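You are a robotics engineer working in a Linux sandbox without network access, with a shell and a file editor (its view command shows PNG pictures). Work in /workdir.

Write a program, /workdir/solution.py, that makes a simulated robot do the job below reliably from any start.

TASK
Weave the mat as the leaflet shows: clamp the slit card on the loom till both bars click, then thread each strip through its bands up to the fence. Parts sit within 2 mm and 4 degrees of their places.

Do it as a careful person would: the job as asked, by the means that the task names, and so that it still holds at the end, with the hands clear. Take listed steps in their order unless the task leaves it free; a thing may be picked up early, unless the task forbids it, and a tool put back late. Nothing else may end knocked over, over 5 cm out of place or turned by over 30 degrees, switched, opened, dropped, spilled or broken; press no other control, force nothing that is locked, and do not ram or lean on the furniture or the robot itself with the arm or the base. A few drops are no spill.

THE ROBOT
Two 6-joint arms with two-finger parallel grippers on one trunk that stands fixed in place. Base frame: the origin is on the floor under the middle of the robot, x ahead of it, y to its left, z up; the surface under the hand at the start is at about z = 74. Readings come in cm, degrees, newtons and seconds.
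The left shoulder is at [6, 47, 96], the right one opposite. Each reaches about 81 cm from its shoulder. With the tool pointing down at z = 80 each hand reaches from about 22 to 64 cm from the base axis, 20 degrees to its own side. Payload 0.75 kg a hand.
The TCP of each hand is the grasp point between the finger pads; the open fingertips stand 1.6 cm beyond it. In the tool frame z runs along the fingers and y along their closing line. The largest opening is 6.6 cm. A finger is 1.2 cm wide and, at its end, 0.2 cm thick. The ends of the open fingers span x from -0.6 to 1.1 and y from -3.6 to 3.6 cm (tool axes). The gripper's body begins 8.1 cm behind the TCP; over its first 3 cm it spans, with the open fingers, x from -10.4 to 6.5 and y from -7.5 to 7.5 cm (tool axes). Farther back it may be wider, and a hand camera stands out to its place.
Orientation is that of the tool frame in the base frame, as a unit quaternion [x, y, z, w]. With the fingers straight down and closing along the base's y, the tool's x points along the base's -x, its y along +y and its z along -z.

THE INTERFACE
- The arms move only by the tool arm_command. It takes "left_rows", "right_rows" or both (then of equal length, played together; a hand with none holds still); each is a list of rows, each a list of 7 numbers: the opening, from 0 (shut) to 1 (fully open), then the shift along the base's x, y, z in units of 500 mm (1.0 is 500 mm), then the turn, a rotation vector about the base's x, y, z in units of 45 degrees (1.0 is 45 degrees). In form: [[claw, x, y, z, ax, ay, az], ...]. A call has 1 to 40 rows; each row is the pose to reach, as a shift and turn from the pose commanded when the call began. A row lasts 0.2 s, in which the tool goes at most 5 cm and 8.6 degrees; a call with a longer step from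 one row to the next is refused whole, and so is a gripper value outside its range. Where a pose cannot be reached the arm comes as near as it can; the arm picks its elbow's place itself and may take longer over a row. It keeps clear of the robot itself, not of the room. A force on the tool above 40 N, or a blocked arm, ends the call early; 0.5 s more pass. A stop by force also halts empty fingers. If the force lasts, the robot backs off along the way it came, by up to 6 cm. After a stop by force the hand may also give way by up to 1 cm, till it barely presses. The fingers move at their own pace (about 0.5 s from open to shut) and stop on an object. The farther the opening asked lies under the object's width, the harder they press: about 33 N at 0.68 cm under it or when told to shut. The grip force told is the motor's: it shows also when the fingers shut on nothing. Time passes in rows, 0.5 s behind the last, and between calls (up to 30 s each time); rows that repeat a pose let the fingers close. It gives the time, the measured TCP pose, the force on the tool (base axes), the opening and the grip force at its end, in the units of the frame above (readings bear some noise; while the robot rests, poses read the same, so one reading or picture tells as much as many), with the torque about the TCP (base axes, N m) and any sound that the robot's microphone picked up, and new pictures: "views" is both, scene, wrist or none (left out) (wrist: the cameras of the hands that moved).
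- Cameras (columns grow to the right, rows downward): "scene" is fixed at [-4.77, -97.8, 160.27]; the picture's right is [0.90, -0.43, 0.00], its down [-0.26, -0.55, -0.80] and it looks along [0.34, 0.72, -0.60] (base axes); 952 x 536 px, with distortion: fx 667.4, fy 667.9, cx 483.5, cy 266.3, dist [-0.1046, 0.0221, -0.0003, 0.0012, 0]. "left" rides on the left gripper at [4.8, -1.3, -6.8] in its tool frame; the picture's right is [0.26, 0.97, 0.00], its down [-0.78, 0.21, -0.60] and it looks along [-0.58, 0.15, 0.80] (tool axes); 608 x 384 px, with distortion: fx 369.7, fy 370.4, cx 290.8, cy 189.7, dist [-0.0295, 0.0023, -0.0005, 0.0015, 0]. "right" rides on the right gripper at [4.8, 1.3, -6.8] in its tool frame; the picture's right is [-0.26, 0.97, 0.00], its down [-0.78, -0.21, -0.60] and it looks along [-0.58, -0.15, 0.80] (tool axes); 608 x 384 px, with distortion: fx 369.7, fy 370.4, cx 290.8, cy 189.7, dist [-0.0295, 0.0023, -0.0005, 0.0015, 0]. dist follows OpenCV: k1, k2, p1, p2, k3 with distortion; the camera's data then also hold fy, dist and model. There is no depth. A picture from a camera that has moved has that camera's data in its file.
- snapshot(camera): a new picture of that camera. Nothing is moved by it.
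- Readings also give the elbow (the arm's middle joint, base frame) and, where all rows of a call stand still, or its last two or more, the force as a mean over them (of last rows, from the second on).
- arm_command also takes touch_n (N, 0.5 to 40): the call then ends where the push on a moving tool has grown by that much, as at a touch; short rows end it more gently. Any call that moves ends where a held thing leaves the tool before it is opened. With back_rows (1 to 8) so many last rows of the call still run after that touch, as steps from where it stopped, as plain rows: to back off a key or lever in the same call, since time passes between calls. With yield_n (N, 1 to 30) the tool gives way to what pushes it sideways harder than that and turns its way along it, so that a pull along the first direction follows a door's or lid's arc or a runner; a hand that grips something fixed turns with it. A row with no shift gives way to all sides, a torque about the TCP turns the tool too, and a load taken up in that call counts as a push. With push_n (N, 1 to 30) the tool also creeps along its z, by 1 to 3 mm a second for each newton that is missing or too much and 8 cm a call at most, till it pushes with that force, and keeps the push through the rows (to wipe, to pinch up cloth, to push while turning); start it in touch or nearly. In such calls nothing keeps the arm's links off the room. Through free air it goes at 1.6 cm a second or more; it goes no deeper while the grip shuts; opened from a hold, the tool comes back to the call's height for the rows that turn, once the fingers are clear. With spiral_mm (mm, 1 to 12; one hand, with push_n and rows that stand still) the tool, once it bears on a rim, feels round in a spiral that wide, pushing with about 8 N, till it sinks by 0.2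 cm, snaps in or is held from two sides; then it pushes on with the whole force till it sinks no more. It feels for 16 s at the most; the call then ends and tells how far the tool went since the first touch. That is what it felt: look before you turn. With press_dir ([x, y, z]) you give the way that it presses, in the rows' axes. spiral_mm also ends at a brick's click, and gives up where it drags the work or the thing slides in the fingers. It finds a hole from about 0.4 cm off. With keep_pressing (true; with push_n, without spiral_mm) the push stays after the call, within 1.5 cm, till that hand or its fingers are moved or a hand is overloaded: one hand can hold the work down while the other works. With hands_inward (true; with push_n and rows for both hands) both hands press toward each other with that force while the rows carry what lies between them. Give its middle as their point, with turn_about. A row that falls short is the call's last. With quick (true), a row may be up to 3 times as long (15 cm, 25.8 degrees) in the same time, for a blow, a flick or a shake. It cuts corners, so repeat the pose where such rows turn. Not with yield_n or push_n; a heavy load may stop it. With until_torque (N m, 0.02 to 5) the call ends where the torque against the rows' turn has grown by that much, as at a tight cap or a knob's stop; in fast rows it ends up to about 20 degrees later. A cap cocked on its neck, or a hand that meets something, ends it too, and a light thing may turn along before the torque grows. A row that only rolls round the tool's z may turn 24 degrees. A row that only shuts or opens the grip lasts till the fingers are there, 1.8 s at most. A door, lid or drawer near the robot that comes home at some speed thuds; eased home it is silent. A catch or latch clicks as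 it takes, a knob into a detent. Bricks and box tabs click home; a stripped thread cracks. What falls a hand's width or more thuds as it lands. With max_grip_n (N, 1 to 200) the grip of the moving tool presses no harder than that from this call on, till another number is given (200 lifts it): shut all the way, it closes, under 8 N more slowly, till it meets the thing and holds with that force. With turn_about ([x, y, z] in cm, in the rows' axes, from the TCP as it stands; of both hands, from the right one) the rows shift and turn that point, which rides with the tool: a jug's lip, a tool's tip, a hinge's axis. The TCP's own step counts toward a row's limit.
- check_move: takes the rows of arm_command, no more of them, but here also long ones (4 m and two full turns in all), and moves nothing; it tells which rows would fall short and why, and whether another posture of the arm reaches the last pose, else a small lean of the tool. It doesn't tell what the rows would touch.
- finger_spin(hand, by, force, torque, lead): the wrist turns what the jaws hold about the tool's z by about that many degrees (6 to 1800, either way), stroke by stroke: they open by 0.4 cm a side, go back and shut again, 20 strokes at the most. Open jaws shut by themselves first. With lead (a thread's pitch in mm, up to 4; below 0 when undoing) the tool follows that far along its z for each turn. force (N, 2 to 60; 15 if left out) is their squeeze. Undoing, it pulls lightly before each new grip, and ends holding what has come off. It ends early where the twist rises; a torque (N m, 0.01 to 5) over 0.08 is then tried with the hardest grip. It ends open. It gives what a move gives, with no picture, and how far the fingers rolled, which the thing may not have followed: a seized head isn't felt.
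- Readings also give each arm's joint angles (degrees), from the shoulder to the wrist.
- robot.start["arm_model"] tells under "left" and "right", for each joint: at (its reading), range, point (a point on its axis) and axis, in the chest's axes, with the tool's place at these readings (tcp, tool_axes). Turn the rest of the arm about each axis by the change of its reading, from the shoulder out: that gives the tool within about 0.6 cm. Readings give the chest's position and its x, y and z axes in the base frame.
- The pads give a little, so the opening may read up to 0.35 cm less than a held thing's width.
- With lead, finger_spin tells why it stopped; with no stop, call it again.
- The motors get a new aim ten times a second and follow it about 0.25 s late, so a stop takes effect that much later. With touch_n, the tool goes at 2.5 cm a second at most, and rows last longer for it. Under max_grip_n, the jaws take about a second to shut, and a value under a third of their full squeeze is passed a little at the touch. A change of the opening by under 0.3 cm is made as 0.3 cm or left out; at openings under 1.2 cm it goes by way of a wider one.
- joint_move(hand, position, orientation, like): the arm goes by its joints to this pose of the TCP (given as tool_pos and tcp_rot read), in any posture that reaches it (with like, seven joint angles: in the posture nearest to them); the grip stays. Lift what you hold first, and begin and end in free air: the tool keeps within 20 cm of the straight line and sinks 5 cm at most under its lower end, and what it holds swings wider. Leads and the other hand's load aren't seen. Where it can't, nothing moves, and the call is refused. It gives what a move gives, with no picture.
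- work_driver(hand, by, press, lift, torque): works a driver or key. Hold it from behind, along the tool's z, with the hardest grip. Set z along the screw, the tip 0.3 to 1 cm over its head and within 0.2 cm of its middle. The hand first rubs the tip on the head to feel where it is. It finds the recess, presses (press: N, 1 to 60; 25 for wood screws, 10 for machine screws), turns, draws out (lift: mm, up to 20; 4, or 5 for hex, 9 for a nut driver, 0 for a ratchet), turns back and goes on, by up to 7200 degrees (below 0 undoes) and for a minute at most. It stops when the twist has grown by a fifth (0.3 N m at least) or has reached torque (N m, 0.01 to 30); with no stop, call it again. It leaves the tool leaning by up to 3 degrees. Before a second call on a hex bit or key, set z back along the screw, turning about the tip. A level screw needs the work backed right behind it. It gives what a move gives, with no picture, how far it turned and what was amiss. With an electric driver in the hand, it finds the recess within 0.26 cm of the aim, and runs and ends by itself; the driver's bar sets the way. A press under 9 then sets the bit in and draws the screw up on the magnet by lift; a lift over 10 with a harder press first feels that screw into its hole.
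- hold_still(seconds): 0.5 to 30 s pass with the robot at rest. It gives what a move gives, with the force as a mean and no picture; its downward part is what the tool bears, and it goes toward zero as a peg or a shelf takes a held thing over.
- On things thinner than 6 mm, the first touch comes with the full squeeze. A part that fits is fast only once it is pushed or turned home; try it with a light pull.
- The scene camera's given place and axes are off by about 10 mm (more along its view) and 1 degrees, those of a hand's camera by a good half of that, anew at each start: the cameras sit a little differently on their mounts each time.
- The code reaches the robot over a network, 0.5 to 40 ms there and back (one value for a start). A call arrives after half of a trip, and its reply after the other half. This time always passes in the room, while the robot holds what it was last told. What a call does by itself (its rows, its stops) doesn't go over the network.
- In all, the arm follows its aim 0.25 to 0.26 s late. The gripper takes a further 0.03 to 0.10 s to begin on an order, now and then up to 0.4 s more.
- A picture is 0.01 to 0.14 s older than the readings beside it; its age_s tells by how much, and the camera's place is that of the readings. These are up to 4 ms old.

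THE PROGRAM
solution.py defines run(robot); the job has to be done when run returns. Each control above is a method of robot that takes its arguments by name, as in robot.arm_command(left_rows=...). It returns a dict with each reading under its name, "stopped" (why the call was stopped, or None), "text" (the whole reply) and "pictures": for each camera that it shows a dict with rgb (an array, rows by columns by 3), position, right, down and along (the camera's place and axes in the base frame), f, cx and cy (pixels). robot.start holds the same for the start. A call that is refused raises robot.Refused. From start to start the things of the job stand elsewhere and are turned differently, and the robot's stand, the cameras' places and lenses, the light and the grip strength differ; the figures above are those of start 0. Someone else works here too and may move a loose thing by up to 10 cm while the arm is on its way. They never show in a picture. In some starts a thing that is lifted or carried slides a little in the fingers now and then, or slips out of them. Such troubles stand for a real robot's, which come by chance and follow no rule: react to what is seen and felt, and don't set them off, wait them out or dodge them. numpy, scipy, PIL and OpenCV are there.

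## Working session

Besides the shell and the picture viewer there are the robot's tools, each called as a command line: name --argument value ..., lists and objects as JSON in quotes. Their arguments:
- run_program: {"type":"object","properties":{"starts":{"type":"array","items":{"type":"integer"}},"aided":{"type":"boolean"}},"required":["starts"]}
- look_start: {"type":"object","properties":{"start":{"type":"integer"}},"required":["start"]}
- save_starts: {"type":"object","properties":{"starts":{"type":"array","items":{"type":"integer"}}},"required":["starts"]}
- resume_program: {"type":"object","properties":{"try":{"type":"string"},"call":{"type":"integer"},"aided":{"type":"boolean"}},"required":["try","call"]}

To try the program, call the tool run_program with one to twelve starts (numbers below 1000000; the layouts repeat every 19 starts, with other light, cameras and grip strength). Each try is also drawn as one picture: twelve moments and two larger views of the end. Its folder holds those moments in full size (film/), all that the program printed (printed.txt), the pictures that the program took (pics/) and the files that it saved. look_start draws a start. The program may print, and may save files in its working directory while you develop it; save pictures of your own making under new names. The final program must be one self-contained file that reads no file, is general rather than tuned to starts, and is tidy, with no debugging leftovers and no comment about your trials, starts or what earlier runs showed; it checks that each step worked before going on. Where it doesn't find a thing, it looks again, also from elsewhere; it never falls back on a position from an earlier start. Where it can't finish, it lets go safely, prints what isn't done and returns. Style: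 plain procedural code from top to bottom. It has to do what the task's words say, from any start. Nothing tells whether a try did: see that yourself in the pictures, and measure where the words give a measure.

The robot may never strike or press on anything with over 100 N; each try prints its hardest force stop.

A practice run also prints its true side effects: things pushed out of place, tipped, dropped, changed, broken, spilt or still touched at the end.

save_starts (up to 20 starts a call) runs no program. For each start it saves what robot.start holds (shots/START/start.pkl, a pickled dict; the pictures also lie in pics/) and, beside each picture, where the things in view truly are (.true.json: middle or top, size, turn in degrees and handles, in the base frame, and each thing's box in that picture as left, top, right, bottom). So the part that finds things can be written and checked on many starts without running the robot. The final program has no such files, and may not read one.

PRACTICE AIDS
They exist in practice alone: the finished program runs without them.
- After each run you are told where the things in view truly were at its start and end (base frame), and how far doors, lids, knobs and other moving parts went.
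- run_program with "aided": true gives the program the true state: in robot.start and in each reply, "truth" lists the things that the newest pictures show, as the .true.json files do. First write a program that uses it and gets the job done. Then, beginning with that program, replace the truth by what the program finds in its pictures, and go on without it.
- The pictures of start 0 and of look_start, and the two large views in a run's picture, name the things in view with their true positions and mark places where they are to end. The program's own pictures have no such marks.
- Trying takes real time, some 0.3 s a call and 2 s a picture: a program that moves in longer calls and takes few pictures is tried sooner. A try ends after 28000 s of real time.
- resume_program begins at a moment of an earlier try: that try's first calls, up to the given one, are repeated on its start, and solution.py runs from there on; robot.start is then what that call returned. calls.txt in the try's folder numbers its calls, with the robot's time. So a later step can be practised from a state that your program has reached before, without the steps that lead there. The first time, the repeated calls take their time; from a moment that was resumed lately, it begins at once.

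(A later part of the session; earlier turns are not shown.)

```bash
cd /workdir && ls && ls src && wc -l src/* && cat build.sh && cat src/p0_debug.py src/p1_frames.py src/p2_shapes.py
```

```text
am1.py
am2.py
am3.py
am4.py
build.sh
crop.py
dev
fake.py
fing.py
fing2.py
fing3.py
fing4.py
fing5.py
fits.py
geo1.py
geo2.py
geo3.py
lib.py
m1.py
m2.py
mont.py
moves.py
my
pics
runs
shots
show_truth.py
solution.py
src
start0
t1.py
t2.py
t3.py
p0_debug.py
p1_frames.py
p2_shapes.py
p3_edges.py
p4_state.py
p5_arms.py
p6_plan.py
x4.py
x5.py
x6.py
x7.py
x_common.py
x_common2.py
   23 src/p0_debug.py
   66 src/p1_frames.py
  118 src/p2_shapes.py
  167 src/p3_edges.py
  131 src/p4_state.py
  146 src/p5_arms.py
  146 src/p6_plan.py
   32 src/x4.py
   26 src/x5.py
   17 src/x6.py
   42 src/x7.py
   46 src/x_common.py
   88 src/x_common2.py
 1048 total
#!/bin/bash
# build.sh debug part... | final part...
cd /workdir; mode=$1; shift
if [ $mode = debug ]; then cat src/p0_debug.py "$@" > solution.py; else cat "$@" | grep -v '#D$' > solution.py; fi
python3 -c "import ast;ast.parse(open('solution.py').read())"
import pickle, time, os, copy
DEBUG = dict(log=[], n=0, t=0, view=None, save=True)
def say(*a):
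    print('%6.1f'%DEBUG['t'], '#%d'%DEBUG['n'], *[np.round(x,2).tolist() if isinstance(x,(np.ndarray,float)) else x for x in a],file=open('said.txt','a') if not os.path.exists('fake.py') else None)
def note_reply(reply):
    DEBUG['t']=reply['time']; DEBUG['n']+=bool(DEBUG['log'])
    DEBUG['log'].append(dict(n=DEBUG['n'],r={k:v for k,v in reply.items() if k!='pictures'},aim=dict(AIM),q=dict(JOINTS),bias=dict(BIAS),band=dict(BAND)))
    DEBUG['reply']=reply
    for l in reply['text'].split('\n'):
        if not l.startswith(('time','left_','right_','chest','stops so far','left joints','right joints')) and l.strip(): say('TEXT',l[:200])
def note_view(view,picture):
    DEBUG['n']+= not any(picture is p for p in (DEBUG['reply'].get('pictures') or {}).values())
    view['id']=len(DEBUG['log'])
    DEBUG['log'].append(dict(n=DEBUG['n'],camera=view['camera'],picture=picture,fits=[],state=dump_state()))
def dump_state():
    return dict(POSE=dict(POSE),PARENT=dict(PARENT),SLOT=dict(SLOT),COV=COV.copy(),JOINTS=dict(JOINTS),GAP=dict(GAP),MODEL=list(MODEL),AIM=dict(AIM),CLAW=dict(CLAW),BIAS=dict(BIAS),BAND=dict(BAND))
def note_fit(view,name,fit,seen):
    if fit['due']==0: return
    DEBUG['log'][view['id']]['fits'].append(dict(name=name,seen=seen,**fit))
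def finish_log():
    pickle.dump(DEBUG['log'],open('log.pkl','wb'))
def show(T):
    d=twist(T); return np.r_[d[:3],d[3:]/DEG]
"""Weaves the card mat: card onto the pegs, two bars clicked on, six strips threaded up to the fence.

Lengths are in cm and angles in radians. A pose is a 4 x 4 matrix.
"""
import cv2
import numpy as np
from scipy.spatial.transform import Rotation

HANDS = ('left', 'right')
OTHER = {'left': 'right', 'right': 'left'}
DEG = np.pi / 180
RNG = np.random.default_rng(0)


# ---------------------------------------------------------------- poses

def unit(v):
    v = np.asarray(v, float)
    return v / np.linalg.norm(v, axis=-1, keepdims=True)


def frame(position, axes=np.eye(3)):
    T = np.eye(4)
    T[:3, :3], T[:3, 3] = axes, position
    return T


def shift(x=0, y=0, z=0):
    return frame([x, y, z])


def turn(axis, angle):
    i, j = {'x': (1, 2), 'y': (2, 0), 'z': (0, 1)}[axis]
    T = np.eye(4)
    T[i, i] = T[j, j] = np.cos(angle)
    T[j, i] = np.sin(angle)
    T[i, j] = -T[j, i]
    return T


def inv(T):
    return frame(-T[:3, :3].T @ T[:3, 3], T[:3, :3].T)


def step(d):
    """The motion with shift d[:3] and rotation vector d[3:]."""
    return frame(d[:3], cv2.Rodrigues(np.array(d[3:], float))[0])


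def twist(T):
    """Shift and rotation vector of a motion."""
    return np.r_[T[:3, 3], Rotation.from_matrix(T[:3, :3]).as_rotvec()]


def apply(T, points):
    return np.asarray(points, float) @ T[:3, :3].T + T[:3, 3]


def adjoint(T):
    """Carries a small motion from frame T into the frame that T is given in."""
    A, (x, y, z) = np.zeros((6, 6)), T[:3, 3]
    A[:3, :3] = A[3:, 3:] = T[:3, :3]
    A[:3, 3:] = np.array([[0, -z, y], [z, 0, -x], [-y, x, 0]]) @ T[:3, :3]
    return A


# ---------------------------------------------------------------- shapes of the things
# The loom's origin is on its top, amid the pegs, with y towards the fence. Each part has its
# origin in the middle of its underside, and the loom's axes when it is in its place.

TABLE_Z, BOARD_THICKNESS, LOOM_HEIGHT = 74., .9, 2.8
PEG_X, PEG_Y, PEG_HEIGHT = 8.6, 5., 1.3
LANE_PITCH, PLATE_HEIGHT, PLATE_START, BANDS_START, FENCE_Y = 2.4, .21, -10.5, -7., 8.25
STOCK, CARD_HALF, BAR_HEIGHT, STRIP_HALF, TAB_HEIGHT = .15, 11.2, 1.4, 8.2, 2.04

COLOURS = {
    'table': (75, 73, 72), 'board': (125, 165, 135), 'wood': (235, 195, 130), 'wood side': (130, 98, 45),
    'walnut': (140, 95, 65), 'walnut side': (70, 45, 28), 'line': (235, 220, 195), 'brass': (175, 110, 20),
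    'card': (235, 232, 226), 'card tab': (175, 172, 165), 'slit': (40, 40, 36), 'hole': (140, 150, 110),
    'red': (220, 80, 85), 'blue': (90, 145, 215), 'yellow': (240, 215, 95),
    'red tab': (140, 25, 30), 'blue tab': (25, 60, 125), 'yellow tab': (180, 140, 25),
    'finger': (38, 35, 30), 'unknown': (100, 100, 100)}
MATERIALS = list(COLOURS)
UNKNOWN = MATERIALS.index('unknown')
STUFF = np.array([material.split()[0] for material in MATERIALS])


def flat(outline, z):
    return [(x, y, z) for x, y in outline]


def rect(x0, x1, y0, y1):
    return [(x0, y0), (x1, y0), (x1, y1), (x0, y1)]


def circle(x, y, radius, corners=8):
    radius /= np.cos(np.pi / corners)
    return [(x + radius * np.cos(a), y + radius * np.sin(a)) for a in np.arange(corners) * 2 * np.pi / corners]


def walls(low, high, material):
    return [([low[i - 1], low[i], high[i], high[i - 1]], material) for i in range(len(low))]


def prism(outline, z0, z1, top, side):
    return [(flat(outline, z1), top)] + walls(flat(outline, z0), flat(outline, z1), side)


def lane_x(lane):
    return (lane - 2.5) * LANE_PITCH


def board_faces():
    return [(flat(rect(-18, 40, -30, 30), 0), 'board')]


def loom_faces():
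    outline = rect(-11.98, 11.98, -10.54, 9.48)
    faces = prism(outline, -2.4, 0, 'wood', 'wood side') + walls(flat(outline, -3), flat(outline, -2.4), 'unknown')
    faces += prism(rect(-7.4, 7.4, PLATE_START, -7.14), 0, PLATE_HEIGHT, 'walnut', 'walnut')
    faces += prism(rect(-7.4, 7.4, 7.14, FENCE_Y), 0, PLATE_HEIGHT, 'walnut', 'walnut')
    faces += prism(rect(-7.4, 7.4, FENCE_Y, 9.36), 0, .93, 'walnut', 'walnut side')
    for x in np.arange(-3, 4) * LANE_PITCH:
        faces.append((flat(rect(x - .088, x + .088, -10.4, -7.22), PLATE_HEIGHT + .005), 'line'))
    for x, y in rect(-PEG_X, PEG_X, -PEG_Y, PEG_Y):
        foot, neck, tip = (flat(circle(x, y, r), z) for r, z in ((.255, 0), (.255, 1.09), (.127, PEG_HEIGHT)))
        faces += walls(foot, neck, 'brass') + walls(neck, tip, 'brass') + [(tip, 'brass')]
    return faces


def card_faces():
    faces = [(flat(rect(-CARD_HALF, CARD_HALF, BANDS_START, -BANDS_START), STOCK), 'card')]
    faces += [(flat(circle(x, y, .335), STOCK + .005), 'hole') for x, y in rect(-PEG_X, PEG_X, -PEG_Y, PEG_Y)]
    for x in (-CARD_HALF, CARD_HALF - STOCK):
        faces += prism(rect(x, x + STOCK, -1.6, 1.6), 0, TAB_HEIGHT, 'card tab', 'card tab')
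    arch, mouth = [(-1.48, STOCK), (-.92, .6), (.92, .6), (1.48, STOCK)], [(-1.6, STOCK), (1.6, STOCK), (.94, .56), (-.94, .56)]
    for lane in range(6):
        x = lane_x(lane)
        for y in BANDS_START + 2 * np.arange(1 - lane % 2, 7, 2):
            faces += walls([(x + u, y, z) for u, z in arch], [(x + u, y + 2, z) for u, z in arch], 'card')[1:]
            faces += [([(x + u, y, z) for u, z in mouth], 'slit'), ([(x + u, y + 2, z) for u, z in mouth[::-1]], 'slit')]
    return faces


def bar_faces():
    return (prism(rect(-.8, .8, -6.6, 6.6), 0, BAR_HEIGHT, 'walnut', 'walnut side')
            + [(flat(circle(0, y, .33), BAR_HEIGHT + .005), 'slit') for y in (-PEG_Y, PEG_Y)])


def strip_faces(colour):
    end, side = STRIP_HALF, .84
    outline = [(-side, -end), (side, -end), (side, end - .89), (.3, end), (-.3, end), (-side, end - .89)]
    tab = prism(rect(-side, side, -end, STOCK - end), 0, TAB_HEIGHT, colour + ' tab', colour + ' tab')
    return prism(outline, .06, .18, colour, colour) + tab


def finger_faces(gap):
    """Both fingers in the tool's frame; their roots only hide what is behind them."""
    a, b, a2, b2 = (.9, 0, 1.6), (-.092, 0, 1.577), (.9, .177, 1.6), (-.092, .177, 1.577)
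    c, d, e, f = (2.086, 2.83, -4.4), (-2.25, .595, -4.4), (2., .595, -4.4), (-2.25, 2.83, -4.4)
    blade = [[a, b, d], [a, d, e], [a, e, c], [a, c, a2], [a2, c, f, b2], [b, b2, f, d], [a, a2, b2, b]]
    root = [(-3., -4.), (-3., -8.), (3.6, -8.), (3.6, -5.7), (2.25, -3.9)]
    inner, outer = ([(x, y, z) for x, z in root] for y in (.45, 3.4))
    faces = [(face, 'finger') for face in blade] + walls(outer, inner, 'unknown') + [(inner, 'unknown')]
    return [([(x - .06, side * (y + gap / 2), z) for x, y, z in face[::side]], material)
            for side in (1, -1) for face, material in faces]


def build(faces, spacing=.3):
    """A model from convex faces (corners anticlockwise from outside), with points along their edges."""
    corners = [np.array(face, float) for face, _ in faces]
    a, b = np.vstack(corners), np.vstack([np.roll(face, -1, 0) for face in corners])
    owner = np.repeat(np.arange(len(faces)), [len(face) for face in corners])
    length = np.linalg.norm(b - a, axis=1)
    count = np.maximum(1, np.round(length / spacing)).astype(int)
    edge = np.repeat(np.arange(len(a)), count)
    share = np.concatenate([(np.arange(n) + .5) / n for n in count])
    return dict(a=a, b=b, first=np.searchsorted(owner, np.arange(len(faces))),
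                normal=unit([np.cross(face, np.roll(face, -1, 0)).sum(0) for face in corners]),
                material=np.array([MATERIALS.index(material) for _, material in faces]),
                points=a[edge] + share[:, None] * (b - a)[edge], along=unit(b - a)[edge],
                face=owner[edge], size=(length / count)[edge])
```

```bash
cd /workdir && cat src/p3_edges.py src/p4_state.py
```

```text
# ---------------------------------------------------------------- fitting shapes to pictures

def tone(rgb):
    """Log brightness and two log colour ratios: their steps hardly depend on the light."""
    mix = np.array([[.2, .2, .2], [.7, -.7, 0], [.4, .4, -.8]], np.float32)
    return np.log(np.asarray(rgb, np.float32) + 20) @ mix.T


TONES = tone(list(COLOURS.values()))


def prepare(picture):
    """A view: the picture freed of lens distortion, with its camera matrix."""
    K = np.array([[picture['f'], 0, picture['cx']], [0, picture.get('fy', picture['f']), picture['cy']], [0, 0, 1]])
    rgb = np.ascontiguousarray(picture['rgb'], np.float32)
    size, lens = rgb.shape[1::-1], np.array(picture.get('dist', np.zeros(5)), float)
    maps = cv2.initUndistortRectifyMap(K, lens, None, K, size, cv2.CV_32FC1)
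    rgb = cv2.remap(rgb, *maps, cv2.INTER_LINEAR, borderMode=cv2.BORDER_REPLICATE)
    return dict(rgb=cv2.GaussianBlur(rgb, (0, 0), .6), K=K, size=np.array(size), blurred={})


def project(view, points):
    K = view['K']
    return points[..., :2] / np.maximum(points[..., 2:], .1) * [K[0, 0], K[1, 1]] + K[:2, 2]


def rays(view, pixels):
    K = view['K']
    return np.c_[(pixels - K[:2, 2]) / [K[0, 0], K[1, 1]], np.ones(len(pixels))]


def in_picture(view, points):
    pixel = project(view, points)
    return (points[..., 2] > 1) & np.all((pixel > 4) & (pixel < view['size'] - 5), -1)


def lookup(image, pixels):
    pixels = np.ascontiguousarray(pixels, np.float32)
    return cv2.remap(image, pixels, None, cv2.INTER_LINEAR, borderMode=cv2.BORDER_REPLICATE)


def cast(scene, ray):
    """Depth and material of what each ray meets first; scene lists models with their poses in the camera."""
    depth, material = np.full(len(ray), 1e4), np.zeros(len(ray), int)
    for model, T in scene:
        eye = inv(T)[:3, 3]
        r = (ray @ T[:3, :3]).astype(np.float32)
        sides = np.cross(model['a'] - eye, model['b'] - eye).astype(np.float32)
        height = np.sum(model['normal'] * (model['a'][model['first']] - eye), 1)
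        face, i = np.nonzero(np.logical_and.reduceat(sides @ r.T <= 0, model['first']) & (height < -1e-6)[:, None])
        d = height[face] / np.minimum(np.sum(model['normal'][face] * r[i], 1), -1e-9)
        order = np.argsort(-d)
        order = order[d[order] < depth[i[order]]]
        depth[i[order]], material[i[order]] = d[order], model['material'][face[order]]
    return depth, material


def edge_geometry(view, model, T, ids):
    """Pixels of edge points, their outward normals, how they move with the model, and their lengths."""
    X = model['points'][ids]
    P = apply(T, X)
    pixel = project(view, P)
    along = project(view, P + .01 * model['along'][ids] @ T[:3, :3].T) - pixel
    scale = np.linalg.norm(along, axis=1) + 1e-9
    normal = np.c_[-along[:, 1], along[:, 0]] / scale[:, None]
    z = np.maximum(P[:, 2], .1)[:, None, None]
    lens = view['K'][0, 0] / z * (T[:2, :3] - P[:, :2, None] / z * T[2, :3])
    return pixel, normal, np.concatenate([lens, np.cross(X[:, None], lens)], 2), 100 * scale * model['size'][ids]


def visible_edges(view, model, T, others):
    """The edge points that should show, with the expected step in tone; at a crease, none is expected."""
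    P = apply(T, model['points'])
    facing = np.sum(model['normal'][model['face']] * (inv(T)[:3, 3] - model['points']), 1) > 0
    ids = np.nonzero(facing & in_picture(view, P) & (model['material'][model['face']] != UNKNOWN))[0]
    if len(ids) == 0:
        return ids, None
    pixel, normal, _, _ = edge_geometry(view, model, T, ids)
    probes = np.vstack([pixel + offset * normal for offset in (-.4, .15, 1.5)])
    depth, met = (x.reshape(3, -1) for x in cast(others + [(model, T)], rays(view, probes)))
    own = model['material'][model['face'][ids]]
    keep = (met[0] == own) & (met[1] != own) & np.all(met != UNKNOWN, 0) & (depth[1] > P[ids, 2] * .99)
    own, beyond = own[keep], met[1][keep]
    return ids[keep], unit(TONES[own] - TONES[beyond] + 1e-6) * (STUFF[own] != STUFF[beyond])[:, None]


def agreement(found, expected):
    strength = np.sqrt(np.sum(found * found, -1))
    return np.where(expected.any(-1), np.sum(found * expected, -1), .7 * strength) / (strength + .08)


def contrast_score(view, pixel, normal, expected, blur):
    """How well the picture's steps in tone agree with the expected ones; one row of points per guess."""
    if blur not in view['blurred']:
        view['blurred'][blur] = cv2.GaussianBlur(tone(view['rgb']), (0, 0), .6 * blur)
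    image = view['blurred'][blur]
    found = lookup(image, pixel - blur * normal) - lookup(image, pixel + blur * normal)
    inside = np.all((pixel > 0) & (pixel < view['size'] - 1), -1)
    return np.mean(np.maximum(agreement(found, expected), 0) ** 2 * inside, 1)


def find_edges(view, pixel, normal, expected, reach):
    """Offset along each normal to the best fitting edge, and how well that edge fits."""
    offsets = np.arange(-reach - 3., reach + 4)
    line = pixel[:, None] + offsets[None, :, None] * normal[:, None]
    side = (normal[:, ::-1] * [1, -1])[:, None]
    rgb = sum(lookup(view['rgb'], line + k * side) for k in (-1, 0, 1)) / 3
    tones = tone(rgb)
    fits = agreement(tones[:, :-4] - tones[:, 4:], expected[:, None])
    light = rgb ** 1.6 / 25
    slope = np.linalg.norm(light[:, 1:-3] - light[:, 3:-1], axis=2)
    fits = np.maximum(fits[:, 1:-1], 0) * (slope[:, 1:-1] >= slope[:, :-2]) * (slope[:, 1:-1] > slope[:, 2:])
    best = np.argmax(fits ** 2 * np.exp(-.5 * (offsets[3:-3] / reach) ** 2), 1)
    row = np.arange(len(pixel))
    lo, mid, hi = (np.log(slope[row, best + k] + 1) for k in range(3))
    return offsets[3:-3][best] + np.clip(.5 * (hi - lo) / np.maximum(2 * mid - lo - hi, 1e-6), -.5, .5), fits[row, best]


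def narrow_down(view, model, T, cov, others):
    """Draws guesses from the pose's uncertainty and narrows them down to those that fit the picture."""
    mean, spread, prior = np.zeros(6), cov * 1.5, np.linalg.inv(cov)
    for _ in range(8):
        pose = T @ step(mean)
        ids, expected = visible_edges(view, model, pose, others)
        if len(ids) < 8:
            break
        pixel, normal, J, size = edge_geometry(view, model, pose, ids)
        sigma = np.sqrt(np.median(np.einsum('nij,jk,nik->n', J, spread, J)) / 2)
        if sigma < 1.5:
            break
        some = RNG.choice(len(ids), 150, p=size / size.sum())
        guesses = RNG.normal(size=(1200 if sigma > 6 else 400, 6)) @ np.linalg.cholesky(spread).T
        moved = pixel[some] + (guesses @ J[some].reshape(-1, 6).T).reshape(len(guesses), -1, 2)
        score = contrast_score(view, moved, normal[some], expected[some], 6 if sigma > 12 else 3 if sigma > 5 else 1.5)
        score -= .001 * np.sum((guesses + mean) @ prior * (guesses + mean), 1)
        best = guesses[np.argsort(-score)[:12]]
        mean, spread = mean + best[:5].mean(0), .7 * np.cov(best.T) + .04 * spread
    return mean


def fit_pose(view, model, T, cov, others):
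    """Fits a model's edges to the picture, starting from pose T with covariance cov.

    Gives the correction d, the evidence for it (info, pull), and the length and share of the edges found.
    """
    d, prior = narrow_down(view, model, T, cov, others), np.linalg.inv(cov)
    for reach in (5, 4, 3, 2, 2):
        pose = T @ step(d)
        if reach in (5, 3):
            ids, expected = visible_edges(view, model, pose, others)
        if len(ids) < 8:
            return dict(share=0., length=0., due=0.)
        pixel, normal, J, size = edge_geometry(view, model, pose, ids)
        offset, fits = find_edges(view, pixel, normal, expected, reach)
        J, size = np.einsum('ni,nij->nj', normal, J), np.minimum(size, 10)
        target = offset + J @ d
        for _ in range(4):
            weight = (fits > .3) * fits * size / 8 / (1 + ((target - J @ d) / (.45 * reach)) ** 2) ** 2
            info, pull = J.T @ (J * weight[:, None]), J.T @ (weight * target)
            d = np.linalg.solve(info + prior, pull)
    good, firm = (fits > .3) & (np.abs(target - J @ d) < 1.3), size * expected.any(1)
    lengthwise = np.abs(model['along'][ids, 1]) > .95
    share = min((firm[good & way].sum() + 10) / (firm[way].sum() + 10) for way in (lengthwise, ~lengthwise))
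    DEBUG['fit'] = (pixel, good)  #D
    return dict(d=d, info=info, pull=pull, share=share, length=firm[good].sum(), due=firm.sum())


# ---------------------------------------------------------------- arm geometry
# Six joints: waist, shoulder, elbow, forearm roll, wrist pitch, wrist roll. Poses are from the shoulder.

SHOULDER = {'left': shift(6, 47, 96), 'right': shift(6, -47, 96)}
UPPER_ARM, FOREARM, HAND_LENGTH, WRIST_REACH = (5.955, 30.), 30., 19.975, 59.8
LINKS = [(np.eye(4), 'z'), (np.eye(4), 'y'), (shift(UPPER_ARM[0], 0, UPPER_ARM[1]), 'y'),
         (shift(FOREARM), 'x'), (np.eye(4), 'y'), (np.eye(4), 'x')]
FLANGE = turn('y', np.pi / 2) @ shift(z=HAND_LENGTH)
JOINT_LOW, JOINT_HIGH = DEG * np.array([[-170, -100, -80, -165, 10, -170], [170, 68, 85, 165, 120, 170]])


def link_poses(q):
    """The pose of each link, and last that of the tool."""
    poses = [np.eye(4)]
    for (link, axis), angle in zip(LINKS, q):
        poses.append(poses[-1] @ link @ turn(axis, angle))
    return poses[1:] + [poses[-1] @ FLANGE]


def joint_motions(poses):
    """The motion of the tool, in its own frame, for a turn of each joint."""
    back = inv(poses[6])
    return np.array([adjoint(back @ T)[:, 3 + 'xyz'.index(axis)] for T, (_, axis) in zip(poses, LINKS)]).T


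def joints_for(T):
    """Joint angles for a tool pose, and the wrist's distance from the shoulder."""
    wrist = T[:3, 3] - HAND_LENGTH * T[:3, 2]
    upper, crank, distance = np.hypot(*UPPER_ARM), np.arctan2(*UPPER_ARM), np.linalg.norm(wrist)
    rise, bend = np.arccos(np.clip([(upper ** 2 + distance ** 2 - FOREARM ** 2) / (2 * upper * distance),
                                    (upper ** 2 + FOREARM ** 2 - distance ** 2) / (2 * upper * FOREARM)], -1, 1))
    q = [np.arctan2(wrist[1], wrist[0]), np.arccos(wrist[2] / distance) - rise - crank, np.pi / 2 - bend + crank]
    M = turn('y', -q[1] - q[2]) @ turn('z', -q[0]) @ T @ turn('y', -np.pi / 2)
    q += [np.arctan2(M[1, 0], -M[2, 0]), np.arccos(np.clip(M[0, 0], -1, 1)), np.arctan2(M[0, 1], M[0, 2])]
    return np.array(q), distance


# ---------------------------------------------------------------- what is known, and how well
# One Kalman filter holds the errors of both arms, the mounts of the cameras and the poses of all things.

POSE, PARENT, SLOT, MODEL = {}, {}, {}, {}
COV = np.zeros((132, 132))
JOINTS, GAP = {}, {}


def declare(name, value, sigma, parent=None):
    """Begins, or begins anew, the estimate of a pose or of an arm's six joint offsets."""
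    slot = SLOT.setdefault(name, slice(6 * len(SLOT), 6 * len(SLOT) + 6))
    POSE[name], PARENT[name] = value, parent
    COV[slot] = COV[:, slot] = 0
    loosen(name, sigma)


def loosen(name, sigma, about=np.eye(4)):
    """Allows for a motion of that size, in the given frame, which nobody has seen."""
    A = adjoint(about) * sigma
    COV[SLOT[name], SLOT[name]] += A @ A.T


def locate(name):
    """A pose in the base frame, and how it moves with the filter's state."""
    if name is None:
        return np.eye(4), np.zeros((6, len(COV)))
    T, J = locate(PARENT[name])
    local, own = POSE[name], np.eye(6)
    if name.endswith(' arm'):
        poses = link_poses(JOINTS[name.split()[0]] + POSE[name])
        local, own = poses[6], joint_motions(poses)
    J = adjoint(inv(local)) @ J
    J[:, SLOT[name]] += own
    return T @ local, J


def relate(name, viewer):
    (T, J), (V, JV) = locate(name), locate(viewer)
    T = inv(V) @ T
    return T, J - adjoint(inv(T)) @ JV


def where(name, viewer=None):
    return relate(name, viewer)[0]


def attach(name, parent):
    """From now on the thing moves with that parent."""
    POSE[name], J = relate(name, parent)
    PARENT[name] = parent
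    F = np.eye(len(COV))
    F[SLOT[name]] = J
    COV[:] = F @ COV @ F.T


def correct(name, viewer, info, pull):
    """Takes in evidence about the pose of one thing as seen from another."""
    before, expected, change = dict(POSE), where(name, viewer), np.zeros(len(COV))
    for _ in range(3):
        T, J = relate(name, viewer)
        gain = COV @ J.T @ np.linalg.inv(np.eye(6) + info @ J @ COV @ J.T)
        change = gain @ (pull + info @ (J @ change - twist(inv(expected) @ T)))
        for key, slot in SLOT.items():
            POSE[key] = before[key] + change[slot] if key.endswith(' arm') else before[key] @ step(change[slot])
    COV[:] -= gain @ info @ J @ COV
    COV[:] = (COV + COV.T) / 2


def measure(view, name, tries=1):
    """The best fit of a thing's shape near its expected pose."""
    camera = view['camera']
    T, J = relate(name, camera)
    others = [(MODEL[key], where(key, camera)) for key in MODEL if key != name]
    fits = []
    while len(fits) < tries and not any(fit['share'] > .93 or fit['due'] == 0 for fit in fits):
        fits.append(fit_pose(view, MODEL[name], T, 2 * J @ COV @ J.T + 30 * SHAPE_ERROR, others))
        fits[-1]['drawn'] = DEBUG.pop('fit', None)  #D
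    return max(fits, key=lambda fit: fit['share'] * fit['length'])


SHAPE_ERROR = np.diag([.015, .015, .025, .002, .002, .001]) ** 2


def track(view, name, tries=1, share=.55):
    """Corrects the estimates by a thing's edges in the view; tells whether the thing was seen."""
    fit = measure(view, name, tries)
    seen = fit['share'] > share and fit['length'] > 120
    note_fit(view, name, fit, seen)  #D
    if seen:
        soften = np.linalg.inv(np.eye(6) + fit['info'] @ SHAPE_ERROR)
        correct(name, view['camera'], soften @ fit['info'], soften @ fit['pull'])
    return seen
```

```bash
cd /workdir && cat src/p5_arms.py src/p6_plan.py
```

```text
# ---------------------------------------------------------------- driving the arms
# The joints sag under the arm's weight and stick by friction, so each aim leads its goal by both.

ROBOT, AIM, CLAW, BIAS, BAND, FORCE, VIEW = {}, {}, {}, {}, {}, {}, {}
STICKING = DEG * np.array([.25, .72, .4, .2, .13, .28])
SAG = DEG * np.array([0, .16, .16, .8, .5, 0]) * .0785


class Trouble(Exception):
    """A step went wrong."""


def read_pose(reply, hand):
    return frame(reply[hand + '_tool_pos'], Rotation.from_quat(reply[hand + '_tcp_rot']).as_matrix())


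def take_readings(reply):
    for hand in HANDS:
        q = joints_for(inv(SHOULDER[hand]) @ read_pose(reply, hand))[0]
        loosen(hand + ' arm', .001 * np.sqrt(np.abs(q - JOINTS.get(hand, q))))
        declare(hand, np.eye(4), [.025, .025, .025, .001, .001, .001], hand + ' arm')
        JOINTS[hand], FORCE[hand] = q, np.array(reply[hand + '_contact_force'])
        if GAP.get(hand) != reply[hand + '_finger_gap']:
            GAP[hand] = reply[hand + '_finger_gap']
            MODEL[hand] = build(finger_faces(GAP[hand]), .1)
    note_reply(reply)  #D
    return reply


def aimed_pose(hand, q):
    return SHOULDER[hand] @ link_poses(q)[6]


def sag(q):
    poses = link_poses(q)
    elbow, wrist = poses[2][:3, 3], poses[3][:3, 3]
    weights = [(1, elbow / 2), (2, (elbow + wrist) / 2), (5, apply(poses[6], [1, 0, -11]))]
    levers = [sum(centre - T[:3, 3] for link, centre in weights if link >= i) for i, T in enumerate(poses[:6])]
    axes = [T[:3, 'xyz'.index(axis)] for T, (_, axis) in zip(poses, LINKS)]
    return SAG * np.sum(np.cross(levers, [0, 0, -1]) * axes, 1)


def reset_aim(hand):
    """Puts the aim to where the arm is, since rows count from it."""
    AIM[hand] = JOINTS[hand] - sag(JOINTS[hand])
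    T = aimed_pose(hand, AIM[hand])
    take_readings(ROBOT['robot'].joint_move(hand=hand, position=T[:3, 3].tolist(),
                                            orientation=Rotation.from_matrix(T[:3, :3]).as_quat().tolist()))


def play(hand, aims, pace=4., **options):
    """Moves the aim through these joint angles, by at most pace cm a row."""
    steps = [AIM[hand]]
    for aim in aims:
        rate = joint_motions(link_poses((aim + steps[-1]) / 2)) @ (aim - steps[-1])
        count = int(max(np.linalg.norm(rate[:3]) / pace, np.linalg.norm(rate[3:]) / (1.8 * pace * DEG))) + 1
        steps += list(np.linspace(steps[-1], aim, count + 1)[1:])
    while len(steps) > 1:
        start, rows = aimed_pose(hand, steps[0]), []
        while len(steps) > 1 and len(rows) < 40 and not (rows and np.linalg.norm(rows[-1][4:]) > 3.6):
            steps.pop(0)
            T = aimed_pose(hand, steps[0])
            rows.append([CLAW[hand], *(T[:3, 3] - start[:3, 3]) / 50, *twist(T @ inv(start))[3:] / (45 * DEG)])
        AIM[hand] = steps[0]
        order = {hand + '_rows': np.array(rows).tolist(), **(options if len(steps) == 1 else {})}
        reply = take_readings(ROBOT['robot'].arm_command(**order))
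        if reply['stopped'] or 'out of reach' in reply['text']:
            AIM[hand] = JOINTS[hand]
            raise Trouble(f"the {hand} arm was stopped: {reply['stopped'] or 'out of reach'}")
    return reply


def follow(hand, goals, pace=4., free=True, **options):
    """Moves the joints through these angles; in free air, learns how far the aim has to lead."""
    start, aims = JOINTS[hand], []
    for last, goal in zip([start] + goals, goals):
        way = np.clip((goal - last) / (.1 * DEG), -1, 1)
        aims.append(goal - sag(goal) + BIAS[hand] + BAND[hand] * way)
    reply = play(hand, aims + aims[-1:], pace, **options)
    if free:
        lag = AIM[hand] - JOINTS[hand] + sag(JOINTS[hand]) - BIAS[hand]
        slid = (np.abs(way) == 1) & ((JOINTS[hand] - last) * way > .1 * DEG)
        surprise = np.clip(lag - np.where(slid, BAND[hand] * way, np.clip(lag, -BAND[hand], BAND[hand])), -.4 * DEG, .4 * DEG)
        BIAS[hand] = np.clip(BIAS[hand] + .25 * surprise, -.6 * DEG, .6 * DEG)
        BAND[hand] = np.clip(BAND[hand] + .1 * surprise * way, .5 * STICKING, 1.8 * STICKING)
    return reply


def joints_at(hand, T):
    """The joint readings at which the tool truly has this pose, or None if it is out of reach."""
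    q = joints_for(inv(POSE[hand + ' base']) @ T)[0] - POSE[hand + ' arm']
    straight = np.arctan2(*UPPER_ARM) - np.pi / 2
    bent = min(q[2], q[2] + POSE[hand + ' arm'][2]) > straight + 14 * DEG
    return q if bent and np.all((q > JOINT_LOW) & (q < JOINT_HIGH)) else None


def tool_at(hand, q):
    return POSE[hand + ' base'] @ link_poses(q + POSE[hand + ' arm'])[6]


def glide(hand, T, pace=1.5, **options):
    """Moves the tool in a straight line."""
    start = where(hand)
    way = twist(inv(start) @ T)
    count = int(np.linalg.norm(way[:3]) / pace * 1.1) + 1
    goals = [joints_at(hand, start @ step(way * k / count)) for k in range(1, count + 1)]
    if any(q is None for q in goals):
        raise Trouble(f'the {hand} arm does not reach')
    return follow(hand, goals, max(pace, 1.5), **options)


def set_fingers(hand, gap, **options):
    CLAW[hand] = gap / 6.6
    return play(hand, [AIM[hand]] * 3, **options)


def take_view(camera, reply=None):
    picture = (reply or ROBOT['robot'].snapshot(camera=camera))['pictures'][camera]
    VIEW[camera] = dict(prepare(picture), camera=camera + ' camera')
    note_view(VIEW[camera], picture)  #D
    return VIEW[camera]


def calibrate_start(robot):
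    """Starts all estimates, and finds each hand camera's place from the fingers in its picture."""
    ROBOT['robot'] = robot
    for hand in HANDS:
        declare(hand + ' base', SHOULDER[hand], [.6, .6, .3, .007, .007, 0])
        declare(hand + ' arm', np.zeros(6), DEG * np.array([.9, .5, .5, 2.5, 2.5, 2.3]), hand + ' base')
        CLAW[hand], BIAS[hand], BAND[hand] = 1., np.zeros(6), STICKING
    take_readings(robot.start)
    views = {}
    for camera, picture in robot.start['pictures'].items():
        axes = Rotation.from_matrix(np.transpose([picture['right'], picture['down'], picture['along']])).as_matrix()
        T = frame(picture['position'], axes)
        if camera in HANDS:
            declare(camera + ' camera', inv(read_pose(robot.start, camera)) @ T, [.45, .45, .6, .008, .008, .008], camera)
        else:
            declare(camera + ' camera', T, [.8, .8, 1.3, .013, .013, .013])
        views[camera] = take_view(camera, robot.start)
    for hand in HANDS:
        track(views[hand], hand, tries=8, share=.8)
        reset_aim(hand)
    return views


# ---------------------------------------------------------------- keeping clear, choosing viewpoints

HAND_SPHERES = ([(0, y, -7.7, 2.5) for y in (-5.8, -3, 0, 3, 5.8)] + [(-8, y, -11.3, 3) for y in (-1, 1)]
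                + [(-4.5, 0, -12, 2.2), (0, 0, -11.5, 3.4), (0, 0, -16, 4)])
FINGER_SPHERES = [(0, 1.5, -4, 2.3), (.2, .8, -1.4, 1.3), (.4, .1, 1, .6)]
BODY = 17
ARM_MARGIN = 3.


def pointing(heading, lean=0., spin=0.):
    """Tool axes: fingers down, leaning towards the heading; spin 0 has the camera look that way."""
    return turn('z', heading) @ turn('y', -lean) @ turn('z', spin) @ turn('y', np.pi)


def heading_to(hand, point):
    x, y, _ = point - SHOULDER[hand][:3, 3]
    return np.arctan2(y, x)


def held_by(hand):
    return [name for name in MODEL if PARENT[name] == hand]


def spheres(hand, q):
    """Centres and radii of spheres round forearm and hand (the first BODY ones), fingers and load."""
    poses = [POSE[hand + ' base'] @ T for T in link_poses(q + POSE[hand + ' arm'])]
    own = HAND_SPHERES + [(*apply(POSE[hand + ' camera'], [0, 0, -.9]), 1.7)]
    own += [(x, side * (y + GAP[hand] / 2), z, r) for x, y, z, r in FINGER_SPHERES for side in (1, -1)]
    for name in held_by(hand):
        points = MODEL[name]['points']
        own += [(*p, 0) for p in apply(POSE[name], points[::len(points) // 50])]
    own = np.array(own)
    centres = np.vstack([apply(poses[3], [(-x, 0, 0) for x in range(0, 31, 6)]), apply(poses[6], own[:, :3])])
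    return centres, np.r_[[4] * 6, own[:, 3]]


def obstacles(hand):
    """Boxes round what stands on the table, as their inverse poses and half sizes."""
    board = where('board')
    boxes = [(board, (-60, -90, -30), (90, 90, 0)),
             (board @ shift(19.5) @ turn('y', 36 * DEG), (0, -21.5, 0), (12, 21.5, 33.5)),
             (board, (2, -54, 0), (27, -31.5, 6.5))]
    for name, model in MODEL.items():
        if name not in HANDS + ('board',) and PARENT[name] != hand:
            low, high = model['a'].min(0), model['a'].max(0)
            if name == 'loom':
                boxes += [(where(name), low, (*high[:2], 0)), (where(name), (-9, -5.3, 0), (9, *high[1:]))]
            else:
                boxes.append((where(name), low, high))
    return (np.array([inv(T @ frame(np.add(low, high) / 2)) for T, low, high in boxes]),
            np.array([np.subtract(high, low) / 2 for _, low, high in boxes]))


def room(body, boxes):
    """The least distance between spheres and boxes."""
    (centres, radii), (backs, halves) = body, boxes
    out = np.abs(centres @ backs[:, :3, :3].transpose(0, 2, 1) + backs[:, None, :3, 3]) - halves[:, None]
    return np.min(np.linalg.norm(np.maximum(out, 0), axis=2) + np.minimum(out.max(2), 0) - radii)


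def apart(body, other):
    """The least distance between two sets of spheres."""
    return np.min(np.linalg.norm(body[0][:, None] - other[0], axis=2) - body[1][:, None] - other[1])


def plan_path(hand, goal):
    """Joint angles along a way to the goal that is as straight and low as the things allow, or None."""
    start, boxes, other = JOINTS[hand], obstacles(hand), spheres(OTHER[hand], JOINTS[OTHER[hand]])
    middle = POSE[held_by(hand)[0]][:3, 3] if held_by(hand) else np.zeros(3)
    ends = [apply(tool_at(hand, q), middle) for q in (start, goal)]
    count = int(max(np.linalg.norm(ends[1] - ends[0]) / 3, np.abs(goal - start).max() / (6 * DEG))) + 2
    margin = min(1, *(room(spheres(hand, q), boxes) - .1 for q in (start, goal)))
    spacing = min(ARM_MARGIN, apart(spheres(hand, start), other) - .1)
    inward = unit((SHOULDER[hand][:3, 3] - np.mean(ends, 0)) * [1, 1, 0])
    for lift, pull in ((0, 0), (2, 0), (4, 0), (4, 5), (8, 0), (8, 5), (8, 12), (14, 5), (14, 15)):
        path = []
        for s in np.linspace(0, 1, count + lift // 2 + pull // 2 + 1)[1:]:
            T = tool_at(hand, start + s * (goal - start))
            detour = ([0, 0, lift] + pull * inward) * min(1, 4 * s, 4 - 4 * s)
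            q = joints_at(hand, frame(ends[0] + s * (ends[1] - ends[0]) + detour - apply(T, middle)) @ T)
            body = None if q is None else spheres(hand, q)
            if body is None or room(body, boxes) < margin or apart(body, other) < spacing:
                break
            path.append(q)
        else:
            return path
    return None


def rest_pose(hand):
    side = np.sign(SHOULDER[hand][1, 3])
    return shift(30, 38 * side, 98) @ pointing(-20 * DEG * side)


def travel(hand, T, **options):
    """Takes the tool to a pose in free air; the other arm makes way if it has to."""
    goal = joints_at(hand, T)
    if goal is None:
        raise Trouble(f'the {hand} arm does not reach')
    for mover in (OTHER[hand], hand, None):
        path = plan_path(hand, goal)
        if path:
            return follow(hand, path, **options)
        aside = mover and not held_by(mover) and plan_path(mover, joints_at(mover, rest_pose(mover)))
        if aside:
            say('make way', mover)  #D
            follow(mover, aside)
    raise Trouble(f'no free way for the {hand} arm')


def share_in_sight(view, camera, points, blockers):
    """The share of the points that a hand camera at that pose would show."""
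    hand, seen = PARENT[view['camera']], apply(inv(camera), points)
    free = in_picture(view, seen) & (cast([(MODEL[hand], inv(POSE[view['camera']]))], seen)[0] > 1)
    centres = apply(inv(camera), blockers[0])
    nearest = np.clip(centres @ seen.T / np.sum(seen * seen, 1), 0, 1)[..., None] * seen
    return np.mean(free & np.all(np.linalg.norm(nearest - centres[:, None], axis=2) > blockers[1][:, None], 0))


def viewpoint(hand, points, distance, facing=None, work=()):
    """A tool pose from which the hand's camera shows the points, clear of the other tool at its work poses."""
    other = OTHER[hand]
    bodies = [spheres(other, q) for q in (joints_at(other, T) for T in work) if q is not None]
    bodies = bodies + [spheres(other, JOINTS[other])] if held_by(other) else bodies
    bodies = bodies or [spheres(other, joints_at(other, rest_pose(other)))]
    target, boxes, mount = np.mean(points, 0), obstacles(hand), POSE[hand + ' camera']
    best = (-np.inf, None)
    for _ in range(900):
        side, lean, spin = DEG * RNG.uniform([-70, -10, -140], [70, 55, 140])
        T = pointing(heading_to(hand, target) + side, lean, spin)
        reach, sight = RNG.uniform(1, 1.6), (T @ mount)[:3, :3] @ unit([0, RNG.uniform(-.3, 0), 1])
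        T = frame(target - apply(T, mount[:3, 3]) - reach * distance * sight) @ T
        q = joints_at(hand, T) if sight[2] < -.45 else None
        if q is None:
            continue
        score = -.4 * reach - .1 * np.abs(q - JOINTS[hand]).max() + (-.5 * sight[2] if facing is None else sight @ unit(facing))
        if score + 1.5 > best[0]:
            body = spheres(hand, q)
            if room(body, boxes) > 2.5 and all(apart(body, worker) > ARM_MARGIN + 1.5 for worker in bodies):
                score += 1.5 * share_in_sight(VIEW[hand], T @ mount, points, bodies[0])
                best = max(best, (score, T), key=lambda pair: pair[0])
    if best[1] is None:
        raise Trouble(f'no viewpoint for the {hand} hand')
    return best[1]
```

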